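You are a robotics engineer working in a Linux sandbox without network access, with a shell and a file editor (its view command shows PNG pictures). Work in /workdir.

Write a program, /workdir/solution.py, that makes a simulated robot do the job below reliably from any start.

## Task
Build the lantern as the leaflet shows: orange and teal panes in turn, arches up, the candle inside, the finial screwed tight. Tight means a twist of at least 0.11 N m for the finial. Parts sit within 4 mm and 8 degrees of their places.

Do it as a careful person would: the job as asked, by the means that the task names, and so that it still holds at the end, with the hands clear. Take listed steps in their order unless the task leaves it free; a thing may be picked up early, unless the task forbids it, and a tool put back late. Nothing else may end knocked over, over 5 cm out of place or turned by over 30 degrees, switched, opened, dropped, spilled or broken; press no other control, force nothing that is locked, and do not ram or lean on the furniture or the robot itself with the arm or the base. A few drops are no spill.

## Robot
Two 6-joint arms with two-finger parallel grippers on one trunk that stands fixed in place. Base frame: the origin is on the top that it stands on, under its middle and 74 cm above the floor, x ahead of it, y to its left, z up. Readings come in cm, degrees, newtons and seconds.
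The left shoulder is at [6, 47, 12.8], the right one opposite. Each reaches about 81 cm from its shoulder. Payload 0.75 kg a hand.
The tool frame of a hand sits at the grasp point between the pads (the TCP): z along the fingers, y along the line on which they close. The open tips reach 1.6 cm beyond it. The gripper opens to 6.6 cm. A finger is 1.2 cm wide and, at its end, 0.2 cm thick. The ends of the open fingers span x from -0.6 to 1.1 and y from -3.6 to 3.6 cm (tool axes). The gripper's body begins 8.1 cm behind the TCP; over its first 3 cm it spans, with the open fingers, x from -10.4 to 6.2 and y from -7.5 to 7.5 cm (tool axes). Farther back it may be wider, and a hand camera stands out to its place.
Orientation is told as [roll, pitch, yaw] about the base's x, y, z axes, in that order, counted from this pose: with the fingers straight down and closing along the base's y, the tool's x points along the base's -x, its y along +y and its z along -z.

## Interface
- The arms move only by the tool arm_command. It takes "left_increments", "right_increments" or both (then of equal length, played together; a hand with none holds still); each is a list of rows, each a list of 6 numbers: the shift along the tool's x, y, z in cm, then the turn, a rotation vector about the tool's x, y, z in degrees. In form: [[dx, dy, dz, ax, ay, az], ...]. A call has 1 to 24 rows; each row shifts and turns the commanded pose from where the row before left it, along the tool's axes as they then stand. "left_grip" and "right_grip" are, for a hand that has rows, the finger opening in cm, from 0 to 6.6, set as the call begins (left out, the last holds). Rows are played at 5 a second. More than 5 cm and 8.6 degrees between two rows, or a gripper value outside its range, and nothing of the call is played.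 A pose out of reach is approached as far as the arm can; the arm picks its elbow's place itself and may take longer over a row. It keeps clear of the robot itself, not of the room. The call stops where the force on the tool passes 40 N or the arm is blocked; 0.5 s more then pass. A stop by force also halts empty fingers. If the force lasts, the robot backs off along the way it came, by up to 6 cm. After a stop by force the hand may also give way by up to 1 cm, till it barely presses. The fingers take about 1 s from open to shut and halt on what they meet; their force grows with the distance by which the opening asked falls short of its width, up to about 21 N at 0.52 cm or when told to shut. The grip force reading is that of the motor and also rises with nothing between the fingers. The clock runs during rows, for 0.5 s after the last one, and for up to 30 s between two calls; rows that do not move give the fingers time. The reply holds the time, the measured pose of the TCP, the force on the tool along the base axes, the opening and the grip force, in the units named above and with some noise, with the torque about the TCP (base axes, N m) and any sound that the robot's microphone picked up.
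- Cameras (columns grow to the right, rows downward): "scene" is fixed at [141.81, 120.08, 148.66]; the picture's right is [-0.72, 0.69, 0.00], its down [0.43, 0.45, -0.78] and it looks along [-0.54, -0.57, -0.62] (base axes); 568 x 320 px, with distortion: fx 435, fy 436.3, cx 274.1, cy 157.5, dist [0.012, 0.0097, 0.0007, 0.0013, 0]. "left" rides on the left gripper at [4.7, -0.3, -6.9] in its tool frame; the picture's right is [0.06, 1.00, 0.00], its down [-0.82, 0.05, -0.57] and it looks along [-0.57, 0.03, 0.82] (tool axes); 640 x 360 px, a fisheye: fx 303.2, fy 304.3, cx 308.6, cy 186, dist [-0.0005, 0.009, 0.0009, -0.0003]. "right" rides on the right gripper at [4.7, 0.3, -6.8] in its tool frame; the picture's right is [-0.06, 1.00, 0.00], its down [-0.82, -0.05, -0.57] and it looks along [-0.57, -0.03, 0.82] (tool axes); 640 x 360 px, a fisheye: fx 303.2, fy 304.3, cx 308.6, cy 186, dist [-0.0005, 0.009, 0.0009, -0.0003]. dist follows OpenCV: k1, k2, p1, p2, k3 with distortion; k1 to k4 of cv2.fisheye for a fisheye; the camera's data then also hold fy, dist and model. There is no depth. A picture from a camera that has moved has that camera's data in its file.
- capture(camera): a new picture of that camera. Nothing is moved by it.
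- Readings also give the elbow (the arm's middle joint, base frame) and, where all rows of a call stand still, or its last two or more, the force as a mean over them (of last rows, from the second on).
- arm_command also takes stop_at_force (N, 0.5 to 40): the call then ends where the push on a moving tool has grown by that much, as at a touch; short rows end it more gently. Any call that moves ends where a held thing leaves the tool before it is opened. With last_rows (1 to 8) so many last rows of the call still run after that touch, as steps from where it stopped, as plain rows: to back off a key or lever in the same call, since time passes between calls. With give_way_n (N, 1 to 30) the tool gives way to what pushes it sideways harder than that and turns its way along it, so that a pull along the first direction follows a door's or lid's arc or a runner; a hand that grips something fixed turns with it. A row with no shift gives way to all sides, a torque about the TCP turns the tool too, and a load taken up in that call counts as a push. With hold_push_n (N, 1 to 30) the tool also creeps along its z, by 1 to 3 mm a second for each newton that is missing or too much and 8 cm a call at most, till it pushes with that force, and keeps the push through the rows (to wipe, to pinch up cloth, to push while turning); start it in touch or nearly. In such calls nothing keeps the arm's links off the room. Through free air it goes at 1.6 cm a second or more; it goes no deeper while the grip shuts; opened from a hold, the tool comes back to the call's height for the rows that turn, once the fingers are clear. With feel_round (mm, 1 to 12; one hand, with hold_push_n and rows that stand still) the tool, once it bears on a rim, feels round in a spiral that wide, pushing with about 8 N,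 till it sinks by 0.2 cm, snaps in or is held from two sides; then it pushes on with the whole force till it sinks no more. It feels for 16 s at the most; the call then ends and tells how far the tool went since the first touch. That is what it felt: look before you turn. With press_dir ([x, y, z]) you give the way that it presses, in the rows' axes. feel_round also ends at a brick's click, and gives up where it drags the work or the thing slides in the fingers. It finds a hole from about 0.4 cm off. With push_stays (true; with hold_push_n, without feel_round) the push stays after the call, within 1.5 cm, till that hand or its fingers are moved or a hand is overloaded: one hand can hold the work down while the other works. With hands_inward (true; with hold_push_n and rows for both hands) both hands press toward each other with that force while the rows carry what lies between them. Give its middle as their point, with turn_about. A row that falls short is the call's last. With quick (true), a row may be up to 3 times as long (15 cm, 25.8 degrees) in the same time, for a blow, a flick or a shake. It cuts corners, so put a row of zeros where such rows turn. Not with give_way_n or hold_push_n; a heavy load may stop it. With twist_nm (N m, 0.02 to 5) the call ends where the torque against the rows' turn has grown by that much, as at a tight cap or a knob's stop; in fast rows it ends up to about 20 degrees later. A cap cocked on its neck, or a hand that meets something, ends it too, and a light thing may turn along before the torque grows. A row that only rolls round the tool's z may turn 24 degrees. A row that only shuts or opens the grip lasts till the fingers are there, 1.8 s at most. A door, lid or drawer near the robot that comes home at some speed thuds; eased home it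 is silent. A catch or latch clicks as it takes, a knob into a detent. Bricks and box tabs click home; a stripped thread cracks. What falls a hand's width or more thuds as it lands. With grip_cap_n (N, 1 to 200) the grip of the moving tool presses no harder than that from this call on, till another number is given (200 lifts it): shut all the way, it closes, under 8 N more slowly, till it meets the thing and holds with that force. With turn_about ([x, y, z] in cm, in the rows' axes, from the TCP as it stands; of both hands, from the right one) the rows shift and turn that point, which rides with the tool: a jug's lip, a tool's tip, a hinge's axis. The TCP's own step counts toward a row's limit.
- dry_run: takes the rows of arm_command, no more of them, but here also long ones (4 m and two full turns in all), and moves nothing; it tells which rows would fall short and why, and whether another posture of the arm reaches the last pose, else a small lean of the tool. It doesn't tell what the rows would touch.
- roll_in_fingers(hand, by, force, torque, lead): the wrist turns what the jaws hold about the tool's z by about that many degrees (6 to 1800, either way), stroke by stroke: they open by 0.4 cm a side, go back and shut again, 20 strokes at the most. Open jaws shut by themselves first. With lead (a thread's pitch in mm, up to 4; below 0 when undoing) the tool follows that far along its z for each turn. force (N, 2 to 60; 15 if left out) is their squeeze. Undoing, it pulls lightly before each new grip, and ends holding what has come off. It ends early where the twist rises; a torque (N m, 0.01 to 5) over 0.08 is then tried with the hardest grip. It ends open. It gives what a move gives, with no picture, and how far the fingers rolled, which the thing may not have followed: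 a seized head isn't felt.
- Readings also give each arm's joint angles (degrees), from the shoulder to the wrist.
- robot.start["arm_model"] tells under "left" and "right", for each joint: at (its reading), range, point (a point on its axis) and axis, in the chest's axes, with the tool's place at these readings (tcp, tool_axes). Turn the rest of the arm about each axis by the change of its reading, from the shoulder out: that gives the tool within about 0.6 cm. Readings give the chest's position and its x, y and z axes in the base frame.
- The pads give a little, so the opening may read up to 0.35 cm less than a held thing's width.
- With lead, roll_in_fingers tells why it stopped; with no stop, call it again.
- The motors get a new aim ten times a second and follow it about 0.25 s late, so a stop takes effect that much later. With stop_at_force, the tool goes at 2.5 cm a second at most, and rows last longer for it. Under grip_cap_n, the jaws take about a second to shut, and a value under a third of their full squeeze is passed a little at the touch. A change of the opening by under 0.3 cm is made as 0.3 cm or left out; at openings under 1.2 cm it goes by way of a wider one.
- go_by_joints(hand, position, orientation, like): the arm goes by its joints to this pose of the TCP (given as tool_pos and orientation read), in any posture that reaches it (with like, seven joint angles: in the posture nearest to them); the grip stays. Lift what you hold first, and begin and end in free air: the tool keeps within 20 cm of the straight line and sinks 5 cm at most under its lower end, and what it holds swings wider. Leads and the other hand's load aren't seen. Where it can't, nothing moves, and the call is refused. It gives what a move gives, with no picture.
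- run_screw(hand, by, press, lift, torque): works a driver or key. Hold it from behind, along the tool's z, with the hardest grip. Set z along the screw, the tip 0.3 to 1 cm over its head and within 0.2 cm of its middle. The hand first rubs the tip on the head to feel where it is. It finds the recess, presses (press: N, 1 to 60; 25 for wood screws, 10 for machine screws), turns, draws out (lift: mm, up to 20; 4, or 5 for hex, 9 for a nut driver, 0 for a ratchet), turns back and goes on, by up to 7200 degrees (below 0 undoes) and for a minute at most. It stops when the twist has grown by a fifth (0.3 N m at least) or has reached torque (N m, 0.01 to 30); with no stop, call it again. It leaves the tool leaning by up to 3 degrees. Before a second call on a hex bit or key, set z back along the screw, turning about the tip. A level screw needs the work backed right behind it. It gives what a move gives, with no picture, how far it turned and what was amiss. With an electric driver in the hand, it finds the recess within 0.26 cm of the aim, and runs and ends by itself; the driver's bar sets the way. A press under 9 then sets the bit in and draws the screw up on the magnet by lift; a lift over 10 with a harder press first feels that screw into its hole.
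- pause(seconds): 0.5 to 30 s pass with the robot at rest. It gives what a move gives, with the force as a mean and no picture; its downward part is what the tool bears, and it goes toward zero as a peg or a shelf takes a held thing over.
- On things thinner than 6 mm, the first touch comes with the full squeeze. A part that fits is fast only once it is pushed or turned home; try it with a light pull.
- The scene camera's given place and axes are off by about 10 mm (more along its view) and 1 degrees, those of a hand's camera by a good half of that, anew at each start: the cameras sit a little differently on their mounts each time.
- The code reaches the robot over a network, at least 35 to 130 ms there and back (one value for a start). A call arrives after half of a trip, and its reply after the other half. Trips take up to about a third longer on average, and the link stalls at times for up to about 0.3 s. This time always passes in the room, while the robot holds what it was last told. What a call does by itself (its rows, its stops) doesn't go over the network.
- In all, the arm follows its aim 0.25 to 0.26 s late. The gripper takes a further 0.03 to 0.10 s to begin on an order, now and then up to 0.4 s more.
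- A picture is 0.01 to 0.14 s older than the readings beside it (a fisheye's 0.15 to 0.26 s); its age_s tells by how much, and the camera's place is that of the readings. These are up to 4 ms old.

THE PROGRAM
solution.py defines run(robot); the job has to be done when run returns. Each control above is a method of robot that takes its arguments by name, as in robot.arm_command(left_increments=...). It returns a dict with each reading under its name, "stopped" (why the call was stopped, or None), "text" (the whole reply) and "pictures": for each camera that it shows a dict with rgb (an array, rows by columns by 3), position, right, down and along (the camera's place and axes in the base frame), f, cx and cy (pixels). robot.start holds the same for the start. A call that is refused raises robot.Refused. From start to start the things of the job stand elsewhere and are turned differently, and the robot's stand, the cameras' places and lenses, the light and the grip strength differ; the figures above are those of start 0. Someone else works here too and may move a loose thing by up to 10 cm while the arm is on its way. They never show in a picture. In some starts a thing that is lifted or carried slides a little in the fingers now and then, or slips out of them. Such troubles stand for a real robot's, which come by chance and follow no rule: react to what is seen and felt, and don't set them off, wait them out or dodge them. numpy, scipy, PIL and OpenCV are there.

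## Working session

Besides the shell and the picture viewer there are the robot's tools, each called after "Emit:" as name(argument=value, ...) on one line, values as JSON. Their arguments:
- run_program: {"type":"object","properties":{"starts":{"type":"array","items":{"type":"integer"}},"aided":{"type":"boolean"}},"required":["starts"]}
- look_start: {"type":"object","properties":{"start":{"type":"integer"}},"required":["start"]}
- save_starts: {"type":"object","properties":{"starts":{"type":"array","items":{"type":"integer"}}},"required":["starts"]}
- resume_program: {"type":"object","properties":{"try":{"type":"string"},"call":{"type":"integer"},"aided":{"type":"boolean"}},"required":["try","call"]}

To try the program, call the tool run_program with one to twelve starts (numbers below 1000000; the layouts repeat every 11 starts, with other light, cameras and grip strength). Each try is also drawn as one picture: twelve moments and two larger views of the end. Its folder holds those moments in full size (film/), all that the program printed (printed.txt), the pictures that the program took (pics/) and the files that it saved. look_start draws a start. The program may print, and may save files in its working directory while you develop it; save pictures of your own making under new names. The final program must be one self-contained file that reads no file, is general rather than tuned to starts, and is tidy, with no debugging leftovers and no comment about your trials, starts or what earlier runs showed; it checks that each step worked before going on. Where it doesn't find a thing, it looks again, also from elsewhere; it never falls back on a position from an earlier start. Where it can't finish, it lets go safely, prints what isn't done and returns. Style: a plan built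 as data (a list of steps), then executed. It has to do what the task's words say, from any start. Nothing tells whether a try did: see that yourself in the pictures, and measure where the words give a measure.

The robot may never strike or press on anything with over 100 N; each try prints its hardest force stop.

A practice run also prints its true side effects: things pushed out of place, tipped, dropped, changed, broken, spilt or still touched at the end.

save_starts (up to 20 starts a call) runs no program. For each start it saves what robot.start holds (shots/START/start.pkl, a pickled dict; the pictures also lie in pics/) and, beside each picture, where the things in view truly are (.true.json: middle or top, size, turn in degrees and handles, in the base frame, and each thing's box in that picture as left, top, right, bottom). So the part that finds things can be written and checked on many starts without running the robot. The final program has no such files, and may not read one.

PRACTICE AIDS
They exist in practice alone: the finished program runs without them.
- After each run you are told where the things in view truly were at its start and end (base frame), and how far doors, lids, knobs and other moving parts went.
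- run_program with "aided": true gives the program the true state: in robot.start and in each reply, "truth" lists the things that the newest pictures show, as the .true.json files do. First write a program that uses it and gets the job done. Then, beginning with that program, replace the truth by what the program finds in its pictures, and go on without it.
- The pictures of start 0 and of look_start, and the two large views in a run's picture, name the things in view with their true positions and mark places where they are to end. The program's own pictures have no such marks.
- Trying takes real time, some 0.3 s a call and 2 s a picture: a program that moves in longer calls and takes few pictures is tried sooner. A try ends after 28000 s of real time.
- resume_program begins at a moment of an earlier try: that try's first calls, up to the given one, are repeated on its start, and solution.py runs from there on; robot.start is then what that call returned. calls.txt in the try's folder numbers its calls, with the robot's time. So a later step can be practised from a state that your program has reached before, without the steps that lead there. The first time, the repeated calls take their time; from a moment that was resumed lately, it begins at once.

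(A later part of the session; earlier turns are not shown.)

Emit:
run_program(starts=[220,221,222,223,224,225,226,227,228,229,230], aided=true)

```text
start 220: the program did not end by itself; ended at 132 s after 60 calls; force stops 0; side effects: none; picture: runs/034_start220/film.png
truly, at the start (base frame, cm): lantern base middle [18.3, -3.8, 1.3], turned 104.0 degrees; lantern post middle [28.2, -33.6, 7.1], turned 161.0 degrees; orange pane middle [28.2, 15.8, 5.9], turned -173.0 degrees; lantern post middle [29.9, -28.8, 7.1], turned 161.0 degrees; orange pane middle [27.8, 19.4, 5.9], turned -173.0 degrees; lantern post middle [31.5, -24.1, 7.1], turned 161.0 degrees; orange pane middle [27.3, 23.0, 5.9], turned -173.0 degrees; lantern post middle [23.5, -31.9, 7.1], turned 161.0 degrees; teal pane middle [26.9, 26.5, 5.9], turned -173.0 degrees; lantern post middle [25.2, -27.2, 7.1], turned 161.0 degrees; teal pane middle [26.5, 30.1, 5.9], turned -173.0 degrees; lantern post middle [26.8, -22.5, 7.1], turned 161.0 degrees; teal pane middle [26.0, 33.7, 5.9], turned -173.0 degrees; battery candle middle [11.3, -20.9, 3.9], turned 87.0 degrees; lantern roof middle [5.7, 22.6, 4.1], turned 88.0 degrees; finial middle [16.6, -33.1, 1.9], turned 88.0 degrees
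truly, at the end (base frame, cm): lantern base middle [17.7, 0.8, 1.3], turned 105.0 degrees; lantern post middle [28.2, -33.6, 7.1], turned 161.0 degrees; orange pane middle [28.2, 15.8, 5.9], turned -173.0 degrees; lantern post middle [29.9, -28.8, 7.1], turned 161.0 degrees; orange pane middle [27.8, 19.4, 5.9], turned -173.0 degrees; lantern post middle [31.5, -24.1, 7.1], turned 161.0 degrees; orange pane middle [27.3, 23.0, 5.9], turned -173.0 degrees; lantern post middle [23.5, -31.9, 7.1], turned 161.0 degrees; teal pane middle [26.9, 26.5, 5.9], turned -173.0 degrees; lantern post middle [25.2, -27.2, 7.1], turned 161.0 degrees; teal pane middle [26.5, 30.1, 5.9], turned -173.0 degrees; lantern post middle [26.8, -22.5, 7.1], turned 161.0 degrees; teal pane middle [26.0, 33.7, 5.9], turned -173.0 degrees; battery candle middle [11.3, -20.9, 3.9], turned 87.0 degrees; lantern roof middle [5.7, 22.6, 4.1], turned 88.0 degrees; finial middle [16.6, -33.1, 1.9], turned 88.0 degrees

start 221: the program ran to its end; ended at 592 s after 391 calls; force stops 0; side effects: lantern pane5 is still touched; picture: runs/034_start221/film.png
truly, at the start (base frame, cm): lantern base middle [17.4, -2.2, 1.3], turned 56.0 degrees; lantern post middle [26.9, -30.1, 7.1], turned 169.0 degrees; orange pane middle [32.2, 17.8, 5.9], turned -160.0 degrees; lantern post middle [27.8, -25.2, 7.1], turned 169.0 degrees; orange pane middle [31.0, 21.1, 5.9], turned -160.0 degrees; lantern post middle [28.8, -20.3, 7.1], turned 169.0 degrees; orange pane middle [29.7, 24.5, 5.9], turned -160.0 degrees; lantern post middle [22.0, -29.1, 7.1], turned 169.0 degrees; teal pane middle [28.5, 27.9, 5.9], turned -160.0 degrees; lantern post middle [22.9, -24.2, 7.1],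 turned 169.0 degrees; teal pane middle [27.2, 31.3, 5.9], turned -160.0 degrees; lantern post middle [23.9, -19.3, 7.1], turned 169.0 degrees; teal pane middle [26.0, 34.6, 5.9], turned -160.0 degrees; battery candle middle [12.6, -24.4, 3.9], turned 126.0 degrees; lantern roof middle [2.8, 20.0, 4.1], turned 93.0 degrees; finial middle [3.3, -29.0, 1.9], turned 62.0 degrees
truly, at the end (base frame, cm): lantern base middle [17.5, 1.5, 1.3], turned 56.0 degrees; lantern post middle [20.3, -4.4, 7.3], turned 176.0 degrees; orange pane middle [22.5, 4.1, 8.0], turned 116.0 degrees; lantern post middle [24.0, 1.0, 7.3], turned -124.0 degrees; orange pane middle [12.9, 4.7, 8.0], turned 56.0 degrees; lantern post middle [21.1, 6.9, 7.3], turned 56.0 degrees; orange pane middle [17.2, -4.1, 8.0], turned 175.0 degrees; lantern post middle [13.8, -3.9, 7.3], turned -124.0 degrees; teal pane middle [17.9, 7.2, 8.0], turned 176.0 degrees; lantern post middle [11.0, 2.0, 7.3], turned 176.0 degrees; teal pane middle [12.4, -0.8, 8.0], turned 116.0 degrees; lantern post middle [14.7, 7.4, 7.3], turned -124.0 degrees; teal pane middle [22.3, -1.8, 20.3], turned -124.0 degrees; battery candle middle [17.6, 1.5, 4.7], turned 123.0 degrees; lantern roof middle [2.8, 20.0, 4.1], turned 93.0 degrees; finial middle [3.3, -29.0, 1.9], turned 62.0 degrees
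['316-- teal pane 3'] olution.py", line 1354, in add
    self.insert(arm, seat)
    ~~~~~~~~~~~^^^^^^^^^^^
  File "solution.py", line 1335, in insert
    raise Trouble("the %s does not go into its place" % arm.load.kind.name)
<run_path>.Trouble: the pane does not go into its place

start 222: the program ran to its end; ended at 426 s after 272 calls; force stops 0; side effects: none; picture: runs/034_start222/film.png
truly, at the start (base frame, cm): lantern base middle [14.7, -7.2, 1.3], turned 86.0 degrees; lantern post middle [26.0, -33.0, 7.1], turned 151.0 degrees; orange pane middle [24.3, 11.5, 5.9], turned 158.0 degrees; lantern post middle [28.5, -28.6, 7.1], turned 151.0 degrees; orange pane middle [25.7, 14.8, 5.9], turned 158.0 degrees; lantern post middle [30.9, -24.3, 7.1], turned 151.0 degrees; orange pane middle [27.0, 18.2, 5.9], turned 158.0 degrees; lantern post middle [21.7, -30.6, 7.1], turned 151.0 degrees; teal pane middle [28.4, 21.5, 5.9], turned 158.0 degrees; lantern post middle [24.1, -26.2, 7.1], turned 151.0 degrees; teal pane middle [29.7, 24.8, 5.9], turned 158.0 degrees; lantern post middle [26.5, -21.8, 7.1], turned 151.0 degrees; teal pane middle [31.0, 28.2, 5.9], turned 158.0 degrees; battery candle middle [-1.7, -14.9, 3.9], turned 78.0 degrees; lantern roof middle [2.3, 24.1, 4.1], turned 77.0 degrees; finial middle [4.9, -30.7, 1.9], turned 99.0 degrees
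truly, at the end (base frame, cm): lantern base middle [14.7, -7.2, 1.3], turned 86.0 degrees; lantern post middle [8.9, -10.1, 7.3], turned -154.0 degrees; orange pane middle [17.9, -2.6, 8.0], turned 146.0 degrees; lantern post middle [9.3, -3.5, 7.3], turned 146.0 degrees; orange pane middle [9.1, -6.9, 8.0], turned 86.0 degrees; lantern post middle [15.2, -0.7, 7.3], turned -154.0 degrees; orange pane middle [27.0, 18.2, 5.9], turned 158.0 degrees; lantern post middle [14.3, -13.7, 7.3], turned 147.0 degrees; teal pane middle [28.4, 21.5, 5.9], turned 158.0 degrees; lantern post middle [20.1, -10.8, 7.3], turned -154.0 degrees; teal pane middle [29.7, 24.8, 5.9], turned 158.0 degrees; lantern post middle [20.5, -4.3, 7.3], turned 146.0 degrees; teal pane middle [31.0, 28.2, 5.9], turned 158.0 degrees; battery candle middle [14.7, -7.1, 4.7], turned 44.0 degrees; lantern roof middle [2.3, 24.1, 4.1], turned 77.0 degrees; finial middle [4.9, -30.7, 1.9], turned 99.0 degrees
['272-- orange pane 3']  seats, pitches)
                  ~~~~~~~~~~~~~~~~~^^^^^^^^^^^^^^^^^^^^^^^^^^^^^^^^^^^^^^^
  File "solution.py", line 1207, in choose_grasp
    raise Trouble("there is no way to reach the %s" % kind.name)
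<run_path>.Trouble: there is no way to reach the pane

start 223: the program ran to its end; ended at 357 s after 242 calls; force stops 0; side effects: none; picture: runs/034_start223/film.png
truly, at the start (base frame, cm): lantern base middle [15.0, 4.0, 1.3], turned -89.0 degrees; lantern post middle [3.9, 28.4, 7.1], turned 17.0 degrees; orange pane middle [4.3, -9.8, 5.9], turned -14.0 degrees; lantern post middle [5.4, 23.6, 7.1], turned 17.0 degrees; orange pane middle [3.4, -13.3, 5.9], turned -14.0 degrees; lantern post middle [6.8, 18.9, 7.1], turned 17.0 degrees; orange pane middle [2.6, -16.8, 5.9], turned -14.0 degrees; lantern post middle [8.7, 29.9, 7.1], turned 17.0 degrees; teal pane middle [1.7, -20.2, 5.9], turned -14.0 degrees; lantern post middle [10.2, 25.1, 7.1], turned 17.0 degrees; teal pane middle [0.8, -23.7, 5.9], turned -14.0 degrees; lantern post middle [11.6, 20.3, 7.1], turned 17.0 degrees; teal pane middle [-0.1, -27.2, 5.9], turned -14.0 degrees; battery candle middle [26.6, 23.1, 3.9], turned -78.0 degrees; lantern roof middle [30.1, -23.0, 4.1], turned -69.0 degrees; finial middle [33.1, 26.0, 1.9], turned -107.0 degrees
truly, at the end (base frame, cm): lantern base middle [15.0, 4.0, 1.3], turned -89.0 degrees; lantern post middle [9.3, 7.2, 7.3], turned 32.0 degrees; orange pane middle [4.3, -9.8, 5.9], turned -14.0 degrees; lantern post middle [9.4, 0.7, 7.3], turned 91.0 degrees; orange pane middle [3.4, -13.3, 5.9], turned -14.0 degrees; lantern post middle [15.1, -2.5, 7.3], turned 31.0 degrees; orange pane middle [2.6, -16.8, 5.9], turned -14.0 degrees; lantern post middle [14.9, 10.5, 7.3], turned -29.0 degrees; teal pane middle [1.7, -20.2, 5.9], turned -14.0 degrees; lantern post middle [20.6, 7.3, 7.3], turned 30.0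 degrees; teal pane middle [0.8, -23.7, 5.9], turned -14.0 degrees; lantern post middle [20.7, 0.8, 7.3], turned -29.0 degrees; teal pane middle [-0.1, -27.2, 5.9], turned -14.0 degrees; battery candle middle [15.1, 4.0, 4.7], turned -107.0 degrees; lantern roof middle [30.1, -23.0, 4.1], turned -69.0 degrees; finial middle [33.1, 26.0, 1.9], turned -107.0 degrees
['240-- orange pane 1']  seats, pitches)
                  ~~~~~~~~~~~~~~~~~^^^^^^^^^^^^^^^^^^^^^^^^^^^^^^^^^^^^^^^
  File "solution.py", line 1207, in choose_grasp
    raise Trouble("there is no way to reach the %s" % kind.name)
<run_path>.Trouble: there is no way to reach the pane

start 224: the program did not end by itself; ended at 139 s after 60 calls; force stops 0; side effects: none; picture: runs/034_start224/film.png
truly, at the start (base frame, cm): lantern base middle [19.5, 3.9, 1.3], turned -113.0 degrees; lantern post middle [6.3, 30.7, 7.1], turned -7.0 degrees; orange pane middle [2.7, -10.3, 5.9], turned -7.0 degrees; lantern post middle [5.6, 25.7, 7.1], turned -7.0 degrees; orange pane middle [2.2, -13.9, 5.9], turned -7.0 degrees; lantern post middle [5.0, 20.8, 7.1], turned -7.0 degrees; orange pane middle [1.8, -17.4, 5.9], turned -7.0 degrees; lantern post middle [11.3, 30.1, 7.1], turned -7.0 degrees; teal pane middle [1.3, -21.0, 5.9], turned -7.0 degrees; lantern post middle [10.6, 25.1, 7.1], turned -7.0 degrees; teal pane middle [0.8, -24.6, 5.9], turned -7.0 degrees; lantern post middle [10.0, 20.1, 7.1], turned -7.0 degrees; teal pane middle [0.4, -28.2, 5.9], turned -7.0 degrees; battery candle middle [19.7, 26.3, 3.9], turned -114.0 degrees; lantern roof middle [21.1, -26.4, 4.1], turned -100.0 degrees; finial middle [30.4, 29.3, 1.9], turned -112.0 degrees
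truly, at the end (base frame, cm): lantern base middle [17.4, -1.5, 1.3], turned -110.0 degrees; lantern post middle [6.3, 30.7, 7.1], turned -7.0 degrees; orange pane middle [2.7, -10.3, 5.9], turned -7.0 degrees; lantern post middle [5.6, 25.7, 7.1], turned -7.0 degrees; orange pane middle [2.2, -13.9, 5.9], turned -7.0 degrees; lantern post middle [5.0, 20.8, 7.1], turned -7.0 degrees; orange pane middle [1.8, -17.4, 5.9], turned -7.0 degrees; lantern post middle [11.3, 30.1, 7.1], turned -7.0 degrees; teal pane middle [1.3, -21.0, 5.9], turned -7.0 degrees; lantern post middle [10.6, 25.1, 7.1], turned -7.0 degrees; teal pane middle [0.8, -24.6, 5.9], turned -7.0 degrees; lantern post middle [10.0, 20.1, 7.1], turned -7.0 degrees; teal pane middle [0.4, -28.2, 5.9], turned -7.0 degrees; battery candle middle [19.7, 26.3, 3.9], turned -114.0 degrees; lantern roof middle [21.1, -26.4, 4.1], turned -100.0 degrees; finial middle [30.4, 29.3, 1.9], turned -112.0 degrees

start 225: the program ran to its end; ended at 475 s after 286 calls; force stops 0; side effects: lantern post0 is still touched; picture: runs/034_start225/film.png
truly, at the start (base frame, cm): lantern base middle [17.7, 3.1, 1.3], turned -123.0 degrees; lantern post middle [2.1, 32.4, 7.1], turned -6.0 degrees; orange pane middle [4.8, -15.0, 5.9], turned -12.0 degrees; lantern post middle [1.6, 27.4, 7.1], turned -6.0 degrees; orange pane middle [4.1, -18.6, 5.9], turned -12.0 degrees; lantern post middle [1.1, 22.4, 7.1], turned -6.0 degrees; orange pane middle [3.3, -22.1, 5.9], turned -12.0 degrees; lantern post middle [7.1, 31.9, 7.1], turned -6.0 degrees; teal pane middle [2.6, -25.6, 5.9], turned -12.0 degrees; lantern post middle [6.6, 26.9, 7.1], turned -6.0 degrees; teal pane middle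 [1.8, -29.1, 5.9], turned -12.0 degrees; lantern post middle [6.1, 21.9, 7.1], turned -6.0 degrees; teal pane middle [1.1, -32.6, 5.9], turned -12.0 degrees; battery candle middle [30.8, 23.3, 3.9], turned -96.0 degrees; lantern roof middle [23.0, -20.0, 4.1], turned -82.0 degrees; finial middle [13.6, 33.4, 1.9], turned -66.0 degrees
truly, at the end (base frame, cm): lantern base middle [17.5, 3.3, 1.3], turned -123.0 degrees; lantern post middle [29.6, 5.7, 23.2], turned -89.0 degrees; orange pane middle [4.8, -15.0, 5.9], turned -12.0 degrees; lantern post middle [11.0, 3.6, 7.3], turned 57.0 degrees; orange pane middle [4.1, -18.6, 5.9], turned -12.0 degrees; lantern post middle [14.0, -2.2, 7.3], turned -3.0 degrees; orange pane middle [3.3, -22.1, 5.9], turned -12.0 degrees; lantern post middle [29.2, 12.2, 0.9], turned 116.0 degrees; teal pane middle [2.6, -25.6, 5.9], turned -12.0 degrees; lantern post middle [24.0, 2.9, 7.3], turned -5.0 degrees; teal pane middle [1.8, -29.1, 5.9], turned -12.0 degrees; lantern post middle [20.5, -2.5, 7.3], turned -64.0 degrees; teal pane middle [1.1, -32.6, 5.9], turned -12.0 degrees; battery candle middle [17.6, 3.3, 4.7], turned -130.0 degrees; lantern roof middle [23.0, -20.0, 4.1], turned -82.0 degrees; lantern leaflet middle [47.5, -0.7, 13.3], turned -99.0 degrees
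['242-- post 6'] line 1329, in insert
    self.line_up(arm, seat, nudge, count == 0)
    ~~~~~~~~~~~~^^^^^^^^^^^^^^^^^^^^^^^^^^^^^^
  File "solution.py", line 1299, in line_up
    raise Trouble("the lantern is not to be seen")
<run_path>.Trouble: the lantern is not to be seen

start 226: the program ran to its end; ended at 421 s after 277 calls; force stops 0; side effects: none; picture: runs/034_start226/film.png
truly, at the start (base frame, cm): lantern base middle [15.9, -3.9, 1.3], turned 75.0 degrees; lantern post middle [23.1, -33.7, 7.1], turned 164.0 degrees; orange pane middle [19.7, 10.2, 5.9], turned 179.0 degrees; lantern post middle [24.5, -28.8, 7.1], turned 164.0 degrees; orange pane middle [19.8, 13.8, 5.9], turned 179.0 degrees; lantern post middle [25.8, -24.0, 7.1], turned 164.0 degrees; orange pane middle [19.8, 17.4, 5.9], turned 179.0 degrees; lantern post middle [18.3, -32.3, 7.1], turned 164.0 degrees; teal pane middle [19.9, 21.0, 5.9], turned 179.0 degrees; lantern post middle [19.7, -27.5, 7.1], turned 164.0 degrees; teal pane middle [19.9, 24.6, 5.9], turned 179.0 degrees; lantern post middle [21.0, -22.7, 7.1], turned 164.0 degrees; teal pane middle [20.0, 28.2, 5.9], turned 179.0 degrees; battery candle middle [11.0, -25.3, 3.9], turned 58.0 degrees; lantern roof middle [5.4, 21.7, 4.1], turned 93.0 degrees; pane rack middle [19.9, 19.2, 1.1], turned 89.0 degrees
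truly, at the end (base frame, cm): lantern base middle [16.0, -4.0, 1.3], turned 75.0 degrees; lantern post middle [20.6, -8.6, 7.3], turned -166.0 degrees; orange pane middle [20.0, -0.1, 8.0], turned 135.0 degrees; lantern post middle [22.3, -2.3, 7.3], turned -105.0 degrees; orange pane middle [10.6, -2.4, 8.0], turned 75.0 degrees; lantern post middle [17.7, 2.2, 7.3], turned -165.0 degrees; orange pane middle [19.8, 17.4, 5.9], turned 179.0 degrees; lantern post middle [14.3, -10.3, 7.3], turned 135.0 degrees; teal pane middle [19.9, 21.0, 5.9], turned 179.0 degrees; lantern post middle [9.7, -5.7, 7.3], turned -165.0 degrees; teal pane middle [19.9, 24.6, 5.9], turned 179.0 degrees; lantern post middle [11.4, 0.6, 7.3], turned 135.0 degrees; teal pane middle [20.0, 28.2, 5.9], turned 179.0 degrees; battery candle middle [16.0, -4.0, 4.7], turned 14.0 degrees; lantern roof middle [5.4, 21.7, 4.1], turned 93.0 degrees; finial middle [1.5, -27.3, 1.9], turned 85.0 degrees
['277-- orange pane 3']  seats, pitches)
                  ~~~~~~~~~~~~~~~~~^^^^^^^^^^^^^^^^^^^^^^^^^^^^^^^^^^^^^^^
  File "solution.py", line 1207, in choose_grasp
    raise Trouble("there is no way to reach the %s" % kind.name)
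<run_path>.Trouble: there is no way to reach the pane

start 227: the program ran to its end; ended at 958 s after 546 calls; force stops 0; side effects: none; picture: runs/034_start227/film.png
truly, at the start (base frame, cm): lantern base middle [18.4, 3.3, 1.3], turned 116.0 degrees; lantern post middle [24.1, -27.8, 7.1], turned 151.0 degrees; orange pane middle [27.8, 20.4, 5.9], turned 166.0 degrees; lantern post middle [26.5, -23.4, 7.1], turned 151.0 degrees; orange pane middle [28.6, 23.9, 5.9], turned 166.0 degrees; lantern post middle [28.9, -19.0, 7.1], turned 151.0 degrees; orange pane middle [29.4, 27.4, 5.9], turned 166.0 degrees; lantern post middle [19.7, -25.4, 7.1], turned 151.0 degrees; teal pane middle [30.3, 30.9, 5.9], turned 166.0 degrees; lantern post middle [22.1, -21.0, 7.1], turned 151.0 degrees; teal pane middle [31.1, 34.4, 5.9], turned 166.0 degrees; lantern post middle [24.5, -16.6, 7.1], turned 151.0 degrees; teal pane middle [32.0, 37.9, 5.9], turned 166.0 degrees; battery candle middle [-2.1, -8.1, 3.9], turned 99.0 degrees; lantern roof middle [5.9, 26.2, 4.1], turned 92.0 degrees; finial middle [3.1, -15.4, 1.9], turned 108.0 degrees
truly, at the end (base frame, cm): lantern base middle [18.0, 2.0, 1.3], turned 112.0 degrees; lantern post middle [20.4, -4.0, 7.3], turned 171.0 degrees; lantern post middle [24.4, 1.1, 7.3], turned -128.0 degrees; orange pane middle [17.1, -3.6, 8.0], turned 171.0 degrees; lantern post middle [14.0, -3.1, 7.3], turned -129.0 degrees; teal pane middle [22.3, -1.5, 8.0], turned 52.0 degrees; lantern roof middle [18.0, 1.9, 16.7], turned 112.0 degrees; finial middle [18.0, 1.9, 21.8], turned -128.0 degrees; pane rack middle [29.9, 29.1, 1.1], turned 76.0 degrees; post block middle [24.2, -22.3, 1.2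], turned 62.0 degrees
DONE

start 228: the program ran to its end; ended at 985 s after 554 calls; force stops 0; side effects: none; picture: runs/034_start228/film.png
truly, at the start (base frame, cm): lantern base middle [18.8, -1.1, 1.3], turned 94.0 degrees; lantern post middle [21.2, -29.4, 7.1], turned 154.0 degrees; orange pane middle [29.2, 12.9, 5.9], turned -165.0 degrees; lantern post middle [23.4, -24.9, 7.1], turned 154.0 degrees; orange pane middle [28.3, 16.4, 5.9], turned -165.0 degrees; lantern post middle [25.6, -20.4, 7.1], turned 154.0 degrees; orange pane middle [27.3, 19.8, 5.9], turned -165.0 degrees; lantern post middle [16.7, -27.2, 7.1], turned 154.0 degrees; teal pane middle [26.4, 23.3, 5.9], turned -165.0 degrees; lantern post middle [18.9, -22.7, 7.1], turned 154.0 degrees; teal pane middle [25.5, 26.8, 5.9], turned -165.0 degrees; lantern post middle [21.1, -18.2, 7.1], turned 154.0 degrees; teal pane middle [24.6, 30.3, 5.9], turned -165.0 degrees; battery candle middle [0.9, -17.0, 3.9], turned 58.0 degrees; lantern roof middle [8.7, 24.2, 4.1], turned 74.0 degrees; finial middle [5.9, -34.1, 1.9], turned 110.0 degrees
truly, at the end (base frame, cm): lantern base middle [17.5, 1.6, 1.3], turned 105.0 degrees; lantern post middle [13.0, -3.0, 7.3], turned -135.0 degrees; orange pane middle [19.0, 7.0, 8.0], turned 165.0 degrees; orange pane middle [21.4, -2.4, 8.0], turned 45.0 degrees; lantern post middle [19.2, -4.7, 7.3], turned 165.0 degrees; lantern post middle [23.8, 0.0, 7.3], turned 105.0 degrees; teal pane middle [16.0, -3.8, 8.0], turned -15.0 degrees; lantern post middle [22.1, 6.2, 7.3], turned 165.0 degrees; teal pane middle [22.9, 3.0, 8.0], turned 105.0 degrees; lantern roof middle [17.6, 1.6, 16.7], turned 106.0 degrees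; finial middle [17.6, 1.6, 21.8], turned -74.0 degrees; pane rack middle [26.8, 21.7, 1.1], turned 105.0 degrees; post block middle [21.1, -23.8, 1.2], turned 64.0 degrees
DONE

start 229: the program ran to its end; ended at 505 s after 315 calls; force stops 0; side effects: lantern pane2 is still touched; picture: runs/034_start229/film.png
truly, at the start (base frame, cm): lantern base middle [15.0, -5.7, 1.3], turned 92.0 degrees; lantern post middle [25.4, -36.9, 7.1], turned -149.0 degrees; orange pane middle [22.1, 10.9, 5.9], turned 161.0 degrees; lantern post middle [22.8, -32.6, 7.1], turned -149.0 degrees; orange pane middle [23.3, 14.3, 5.9], turned 161.0 degrees; lantern post middle [20.3, -28.3, 7.1], turned -149.0 degrees; orange pane middle [24.5, 17.7, 5.9], turned 161.0 degrees; lantern post middle [21.1, -39.5, 7.1], turned -149.0 degrees; teal pane middle [25.6, 21.1, 5.9], turned 161.0 degrees; lantern post middle [18.5, -35.2, 7.1], turned -149.0 degrees; teal pane middle [26.8, 24.5, 5.9], turned 161.0 degrees; lantern post middle [16.0, -30.9, 7.1], turned -149.0 degrees; teal pane middle [28.0, 27.9, 5.9], turned 161.0 degrees; battery candle middle [7.4, -24.5, 3.9], turned 98.0 degrees; lantern roof middle [7.7, 15.3, 4.1], turned 94.0 degrees; finial middle [2.2, -33.6, 1.9], turned 126.0 degrees
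truly, at the end (base frame, cm): lantern base middle [16.8, 1.3, 1.3], turned 93.0 degrees; lantern post middle [11.0, 4.4, 7.3], turned -87.0 degrees; orange pane middle [19.4, 6.3, 9.8], turned -27.0 degrees; lantern post middle [22.2, 4.9, 7.3], turned -87.0 degrees; orange pane middle [11.2, 0.9, 9.6], turned 93.0 degrees; lantern post middle [16.4, 7.8, 7.3], turned -27.0 degrees; orange pane middle [31.3, 5.6, 25.0], turned 0.0 degrees; lantern post middle [17.1, -5.2, 7.3], turned -87.0 degrees; teal pane middle [25.6, 21.1, 5.9], turned 161.0 degrees; lantern post middle [14.4, 2.6, 3.5], turned 140.0 degrees; teal pane middle [26.8, 24.5, 5.9], turned 161.0 degrees; lantern post middle [22.6, -1.6, 7.3], turned -146.0 degrees; teal pane middle [28.0, 27.9, 5.9], turned 161.0 degrees; battery candle middle [16.9, 1.2, 4.7], turned 104.0 degrees; lantern roof middle [7.7, 15.3, 4.1], turned 94.0 degrees; finial middle [2.2, -33.6, 1.9], turned 126.0 degrees
['272-- orange pane 3'] line 1329, in insert
    self.line_up(arm, seat, nudge, count == 0)
    ~~~~~~~~~~~~^^^^^^^^^^^^^^^^^^^^^^^^^^^^^^
  File "solution.py", line 1299, in line_up
    raise Trouble("the lantern is not to be seen")
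<run_path>.Trouble: the lantern is not to be seen

start 230: the program ran to its end; ended at 416 s after 278 calls; force stops 0; side effects: none; picture: runs/034_start230/film.png
truly, at the start (base frame, cm): lantern base middle [19.6, -4.1, 1.3], turned 72.0 degrees; lantern post middle [23.3, -34.6, 7.1], turned 143.0 degrees; orange pane middle [23.6, 11.8, 5.9], turned 167.0 degrees; lantern post middle [26.3, -30.6, 7.1], turned 143.0 degrees; orange pane middle [24.4, 15.3, 5.9], turned 167.0 degrees; lantern post middle [29.3, -26.6, 7.1], turned 143.0 degrees; orange pane middle [25.2, 18.8, 5.9], turned 167.0 degrees; lantern post middle [19.3, -31.6, 7.1], turned 143.0 degrees; teal pane middle [26.0, 22.3, 5.9], turned 167.0 degrees; lantern post middle [22.3, -27.6, 7.1], turned 143.0 degrees; teal pane middle [26.9, 25.8, 5.9], turned 167.0 degrees; lantern post middle [25.3, -23.6, 7.1], turned 143.0 degrees; teal pane middle [27.7, 29.3, 5.9], turned 167.0 degrees; battery candle middle [4.7, -21.3, 3.9], turned 83.0 degrees; lantern roof middle [3.0, 21.2, 4.1], turned 87.0 degrees; finial middle [12.9, -33.4, 1.9], turned 98.0 degrees
truly, at the end (base frame, cm): lantern base middle [19.6, -4.1, 1.3], turned 72.0 degrees; lantern post middle [23.9, -9.0, 7.3], turned -169.0 degrees; orange pane middle [23.8, -0.5, 8.0], turned 131.0 degrees; lantern post middle [25.9, -2.8, 7.3], turned -108.0 degrees; orange pane middle [14.2, -2.4, 8.0], turned 72.0 degrees; lantern post middle [21.6, 2.1, 7.3], turned -168.0 degrees; orange pane middle [25.2, 18.8, 5.9], turned 167.0 degrees; lantern post middle [17.5, -10.3, 7.3], turned 132.0 degrees; teal pane middle [26.0, 22.3, 5.9], turned 167.0 degrees; lantern post middle [13.2, -5.4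, 7.3], turned -168.0 degrees; teal pane middle [26.9, 25.8, 5.9], turned 167.0 degrees; lantern post middle [15.2, 0.8, 7.3], turned 131.0 degrees; teal pane middle [27.7, 29.3, 5.9], turned 167.0 degrees; battery candle middle [19.5, -4.1, 4.7], turned 64.0 degrees; lantern roof middle [3.0, 21.2, 4.1], turned 87.0 degrees; finial middle [12.9, -33.4, 1.9], turned 98.0 degrees
['278-- orange pane 3']  seats, pitches)
                  ~~~~~~~~~~~~~~~~~^^^^^^^^^^^^^^^^^^^^^^^^^^^^^^^^^^^^^^^
  File "solution.py", line 1207, in choose_grasp
    raise Trouble("there is no way to reach the %s" % kind.name)
<run_path>.Trouble: there is no way to reach the pane
```

```bash
cd /workdir && wc -l src/*.py dev/*.py && ls runs | tail -20
```

```text
     4 src/a_dev.py
    95 src/a_geom.py
   243 src/b_arm.py
   115 src/c_shape.py
    65 src/d_parts.py
   147 src/e_view.py
    61 src/f_calib.py
    83 src/g_things.py
   117 src/g_tz_find.py
    47 src/g_u_pane.py
   381 src/h_builder.py
   220 src/i_steps.py
    24 dev/e1.py
    58 dev/e10.py
    58 dev/e11.py
    33 dev/e12.py
    36 dev/e13.py
    36 dev/e14.py
    35 dev/e15.py
    15 dev/e16.py
    60 dev/e17.py
    32 dev/e18.py
    18 dev/e19.py
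    40 dev/e2.py
    10 dev/e20.py
    13 dev/e21.py
     9 dev/e22.py
    45 dev/e3.py
    25 dev/e4.py
    26 dev/e5.py
    17 dev/e6.py
    59 dev/e7.py
    90 dev/e8.py
    10 dev/e9.py
    62 dev/fitbase.py
    45 dev/fitfinger.py
    21 dev/kin_test.py
    75 dev/lib0.py
    70 dev/log.py
     6 dev/main.py
    16 dev/mont.py
    79 dev/off.py
    13 dev/plot.py
    38 dev/sfit.py
    58 dev/sim.py
    19 dev/stats.py
    36 dev/t_find.py
    13 dev/t_tint.py
    81 dev/vis0.py
  2959 total
029_start209
030_start202
030_start209
031_start202
031_start209
031_start214
031_start216
032_start214
033_start214
034_start220
034_start221
034_start222
034_start223
034_start224
034_start225
034_start226
034_start227
034_start228
034_start229
034_start230
```

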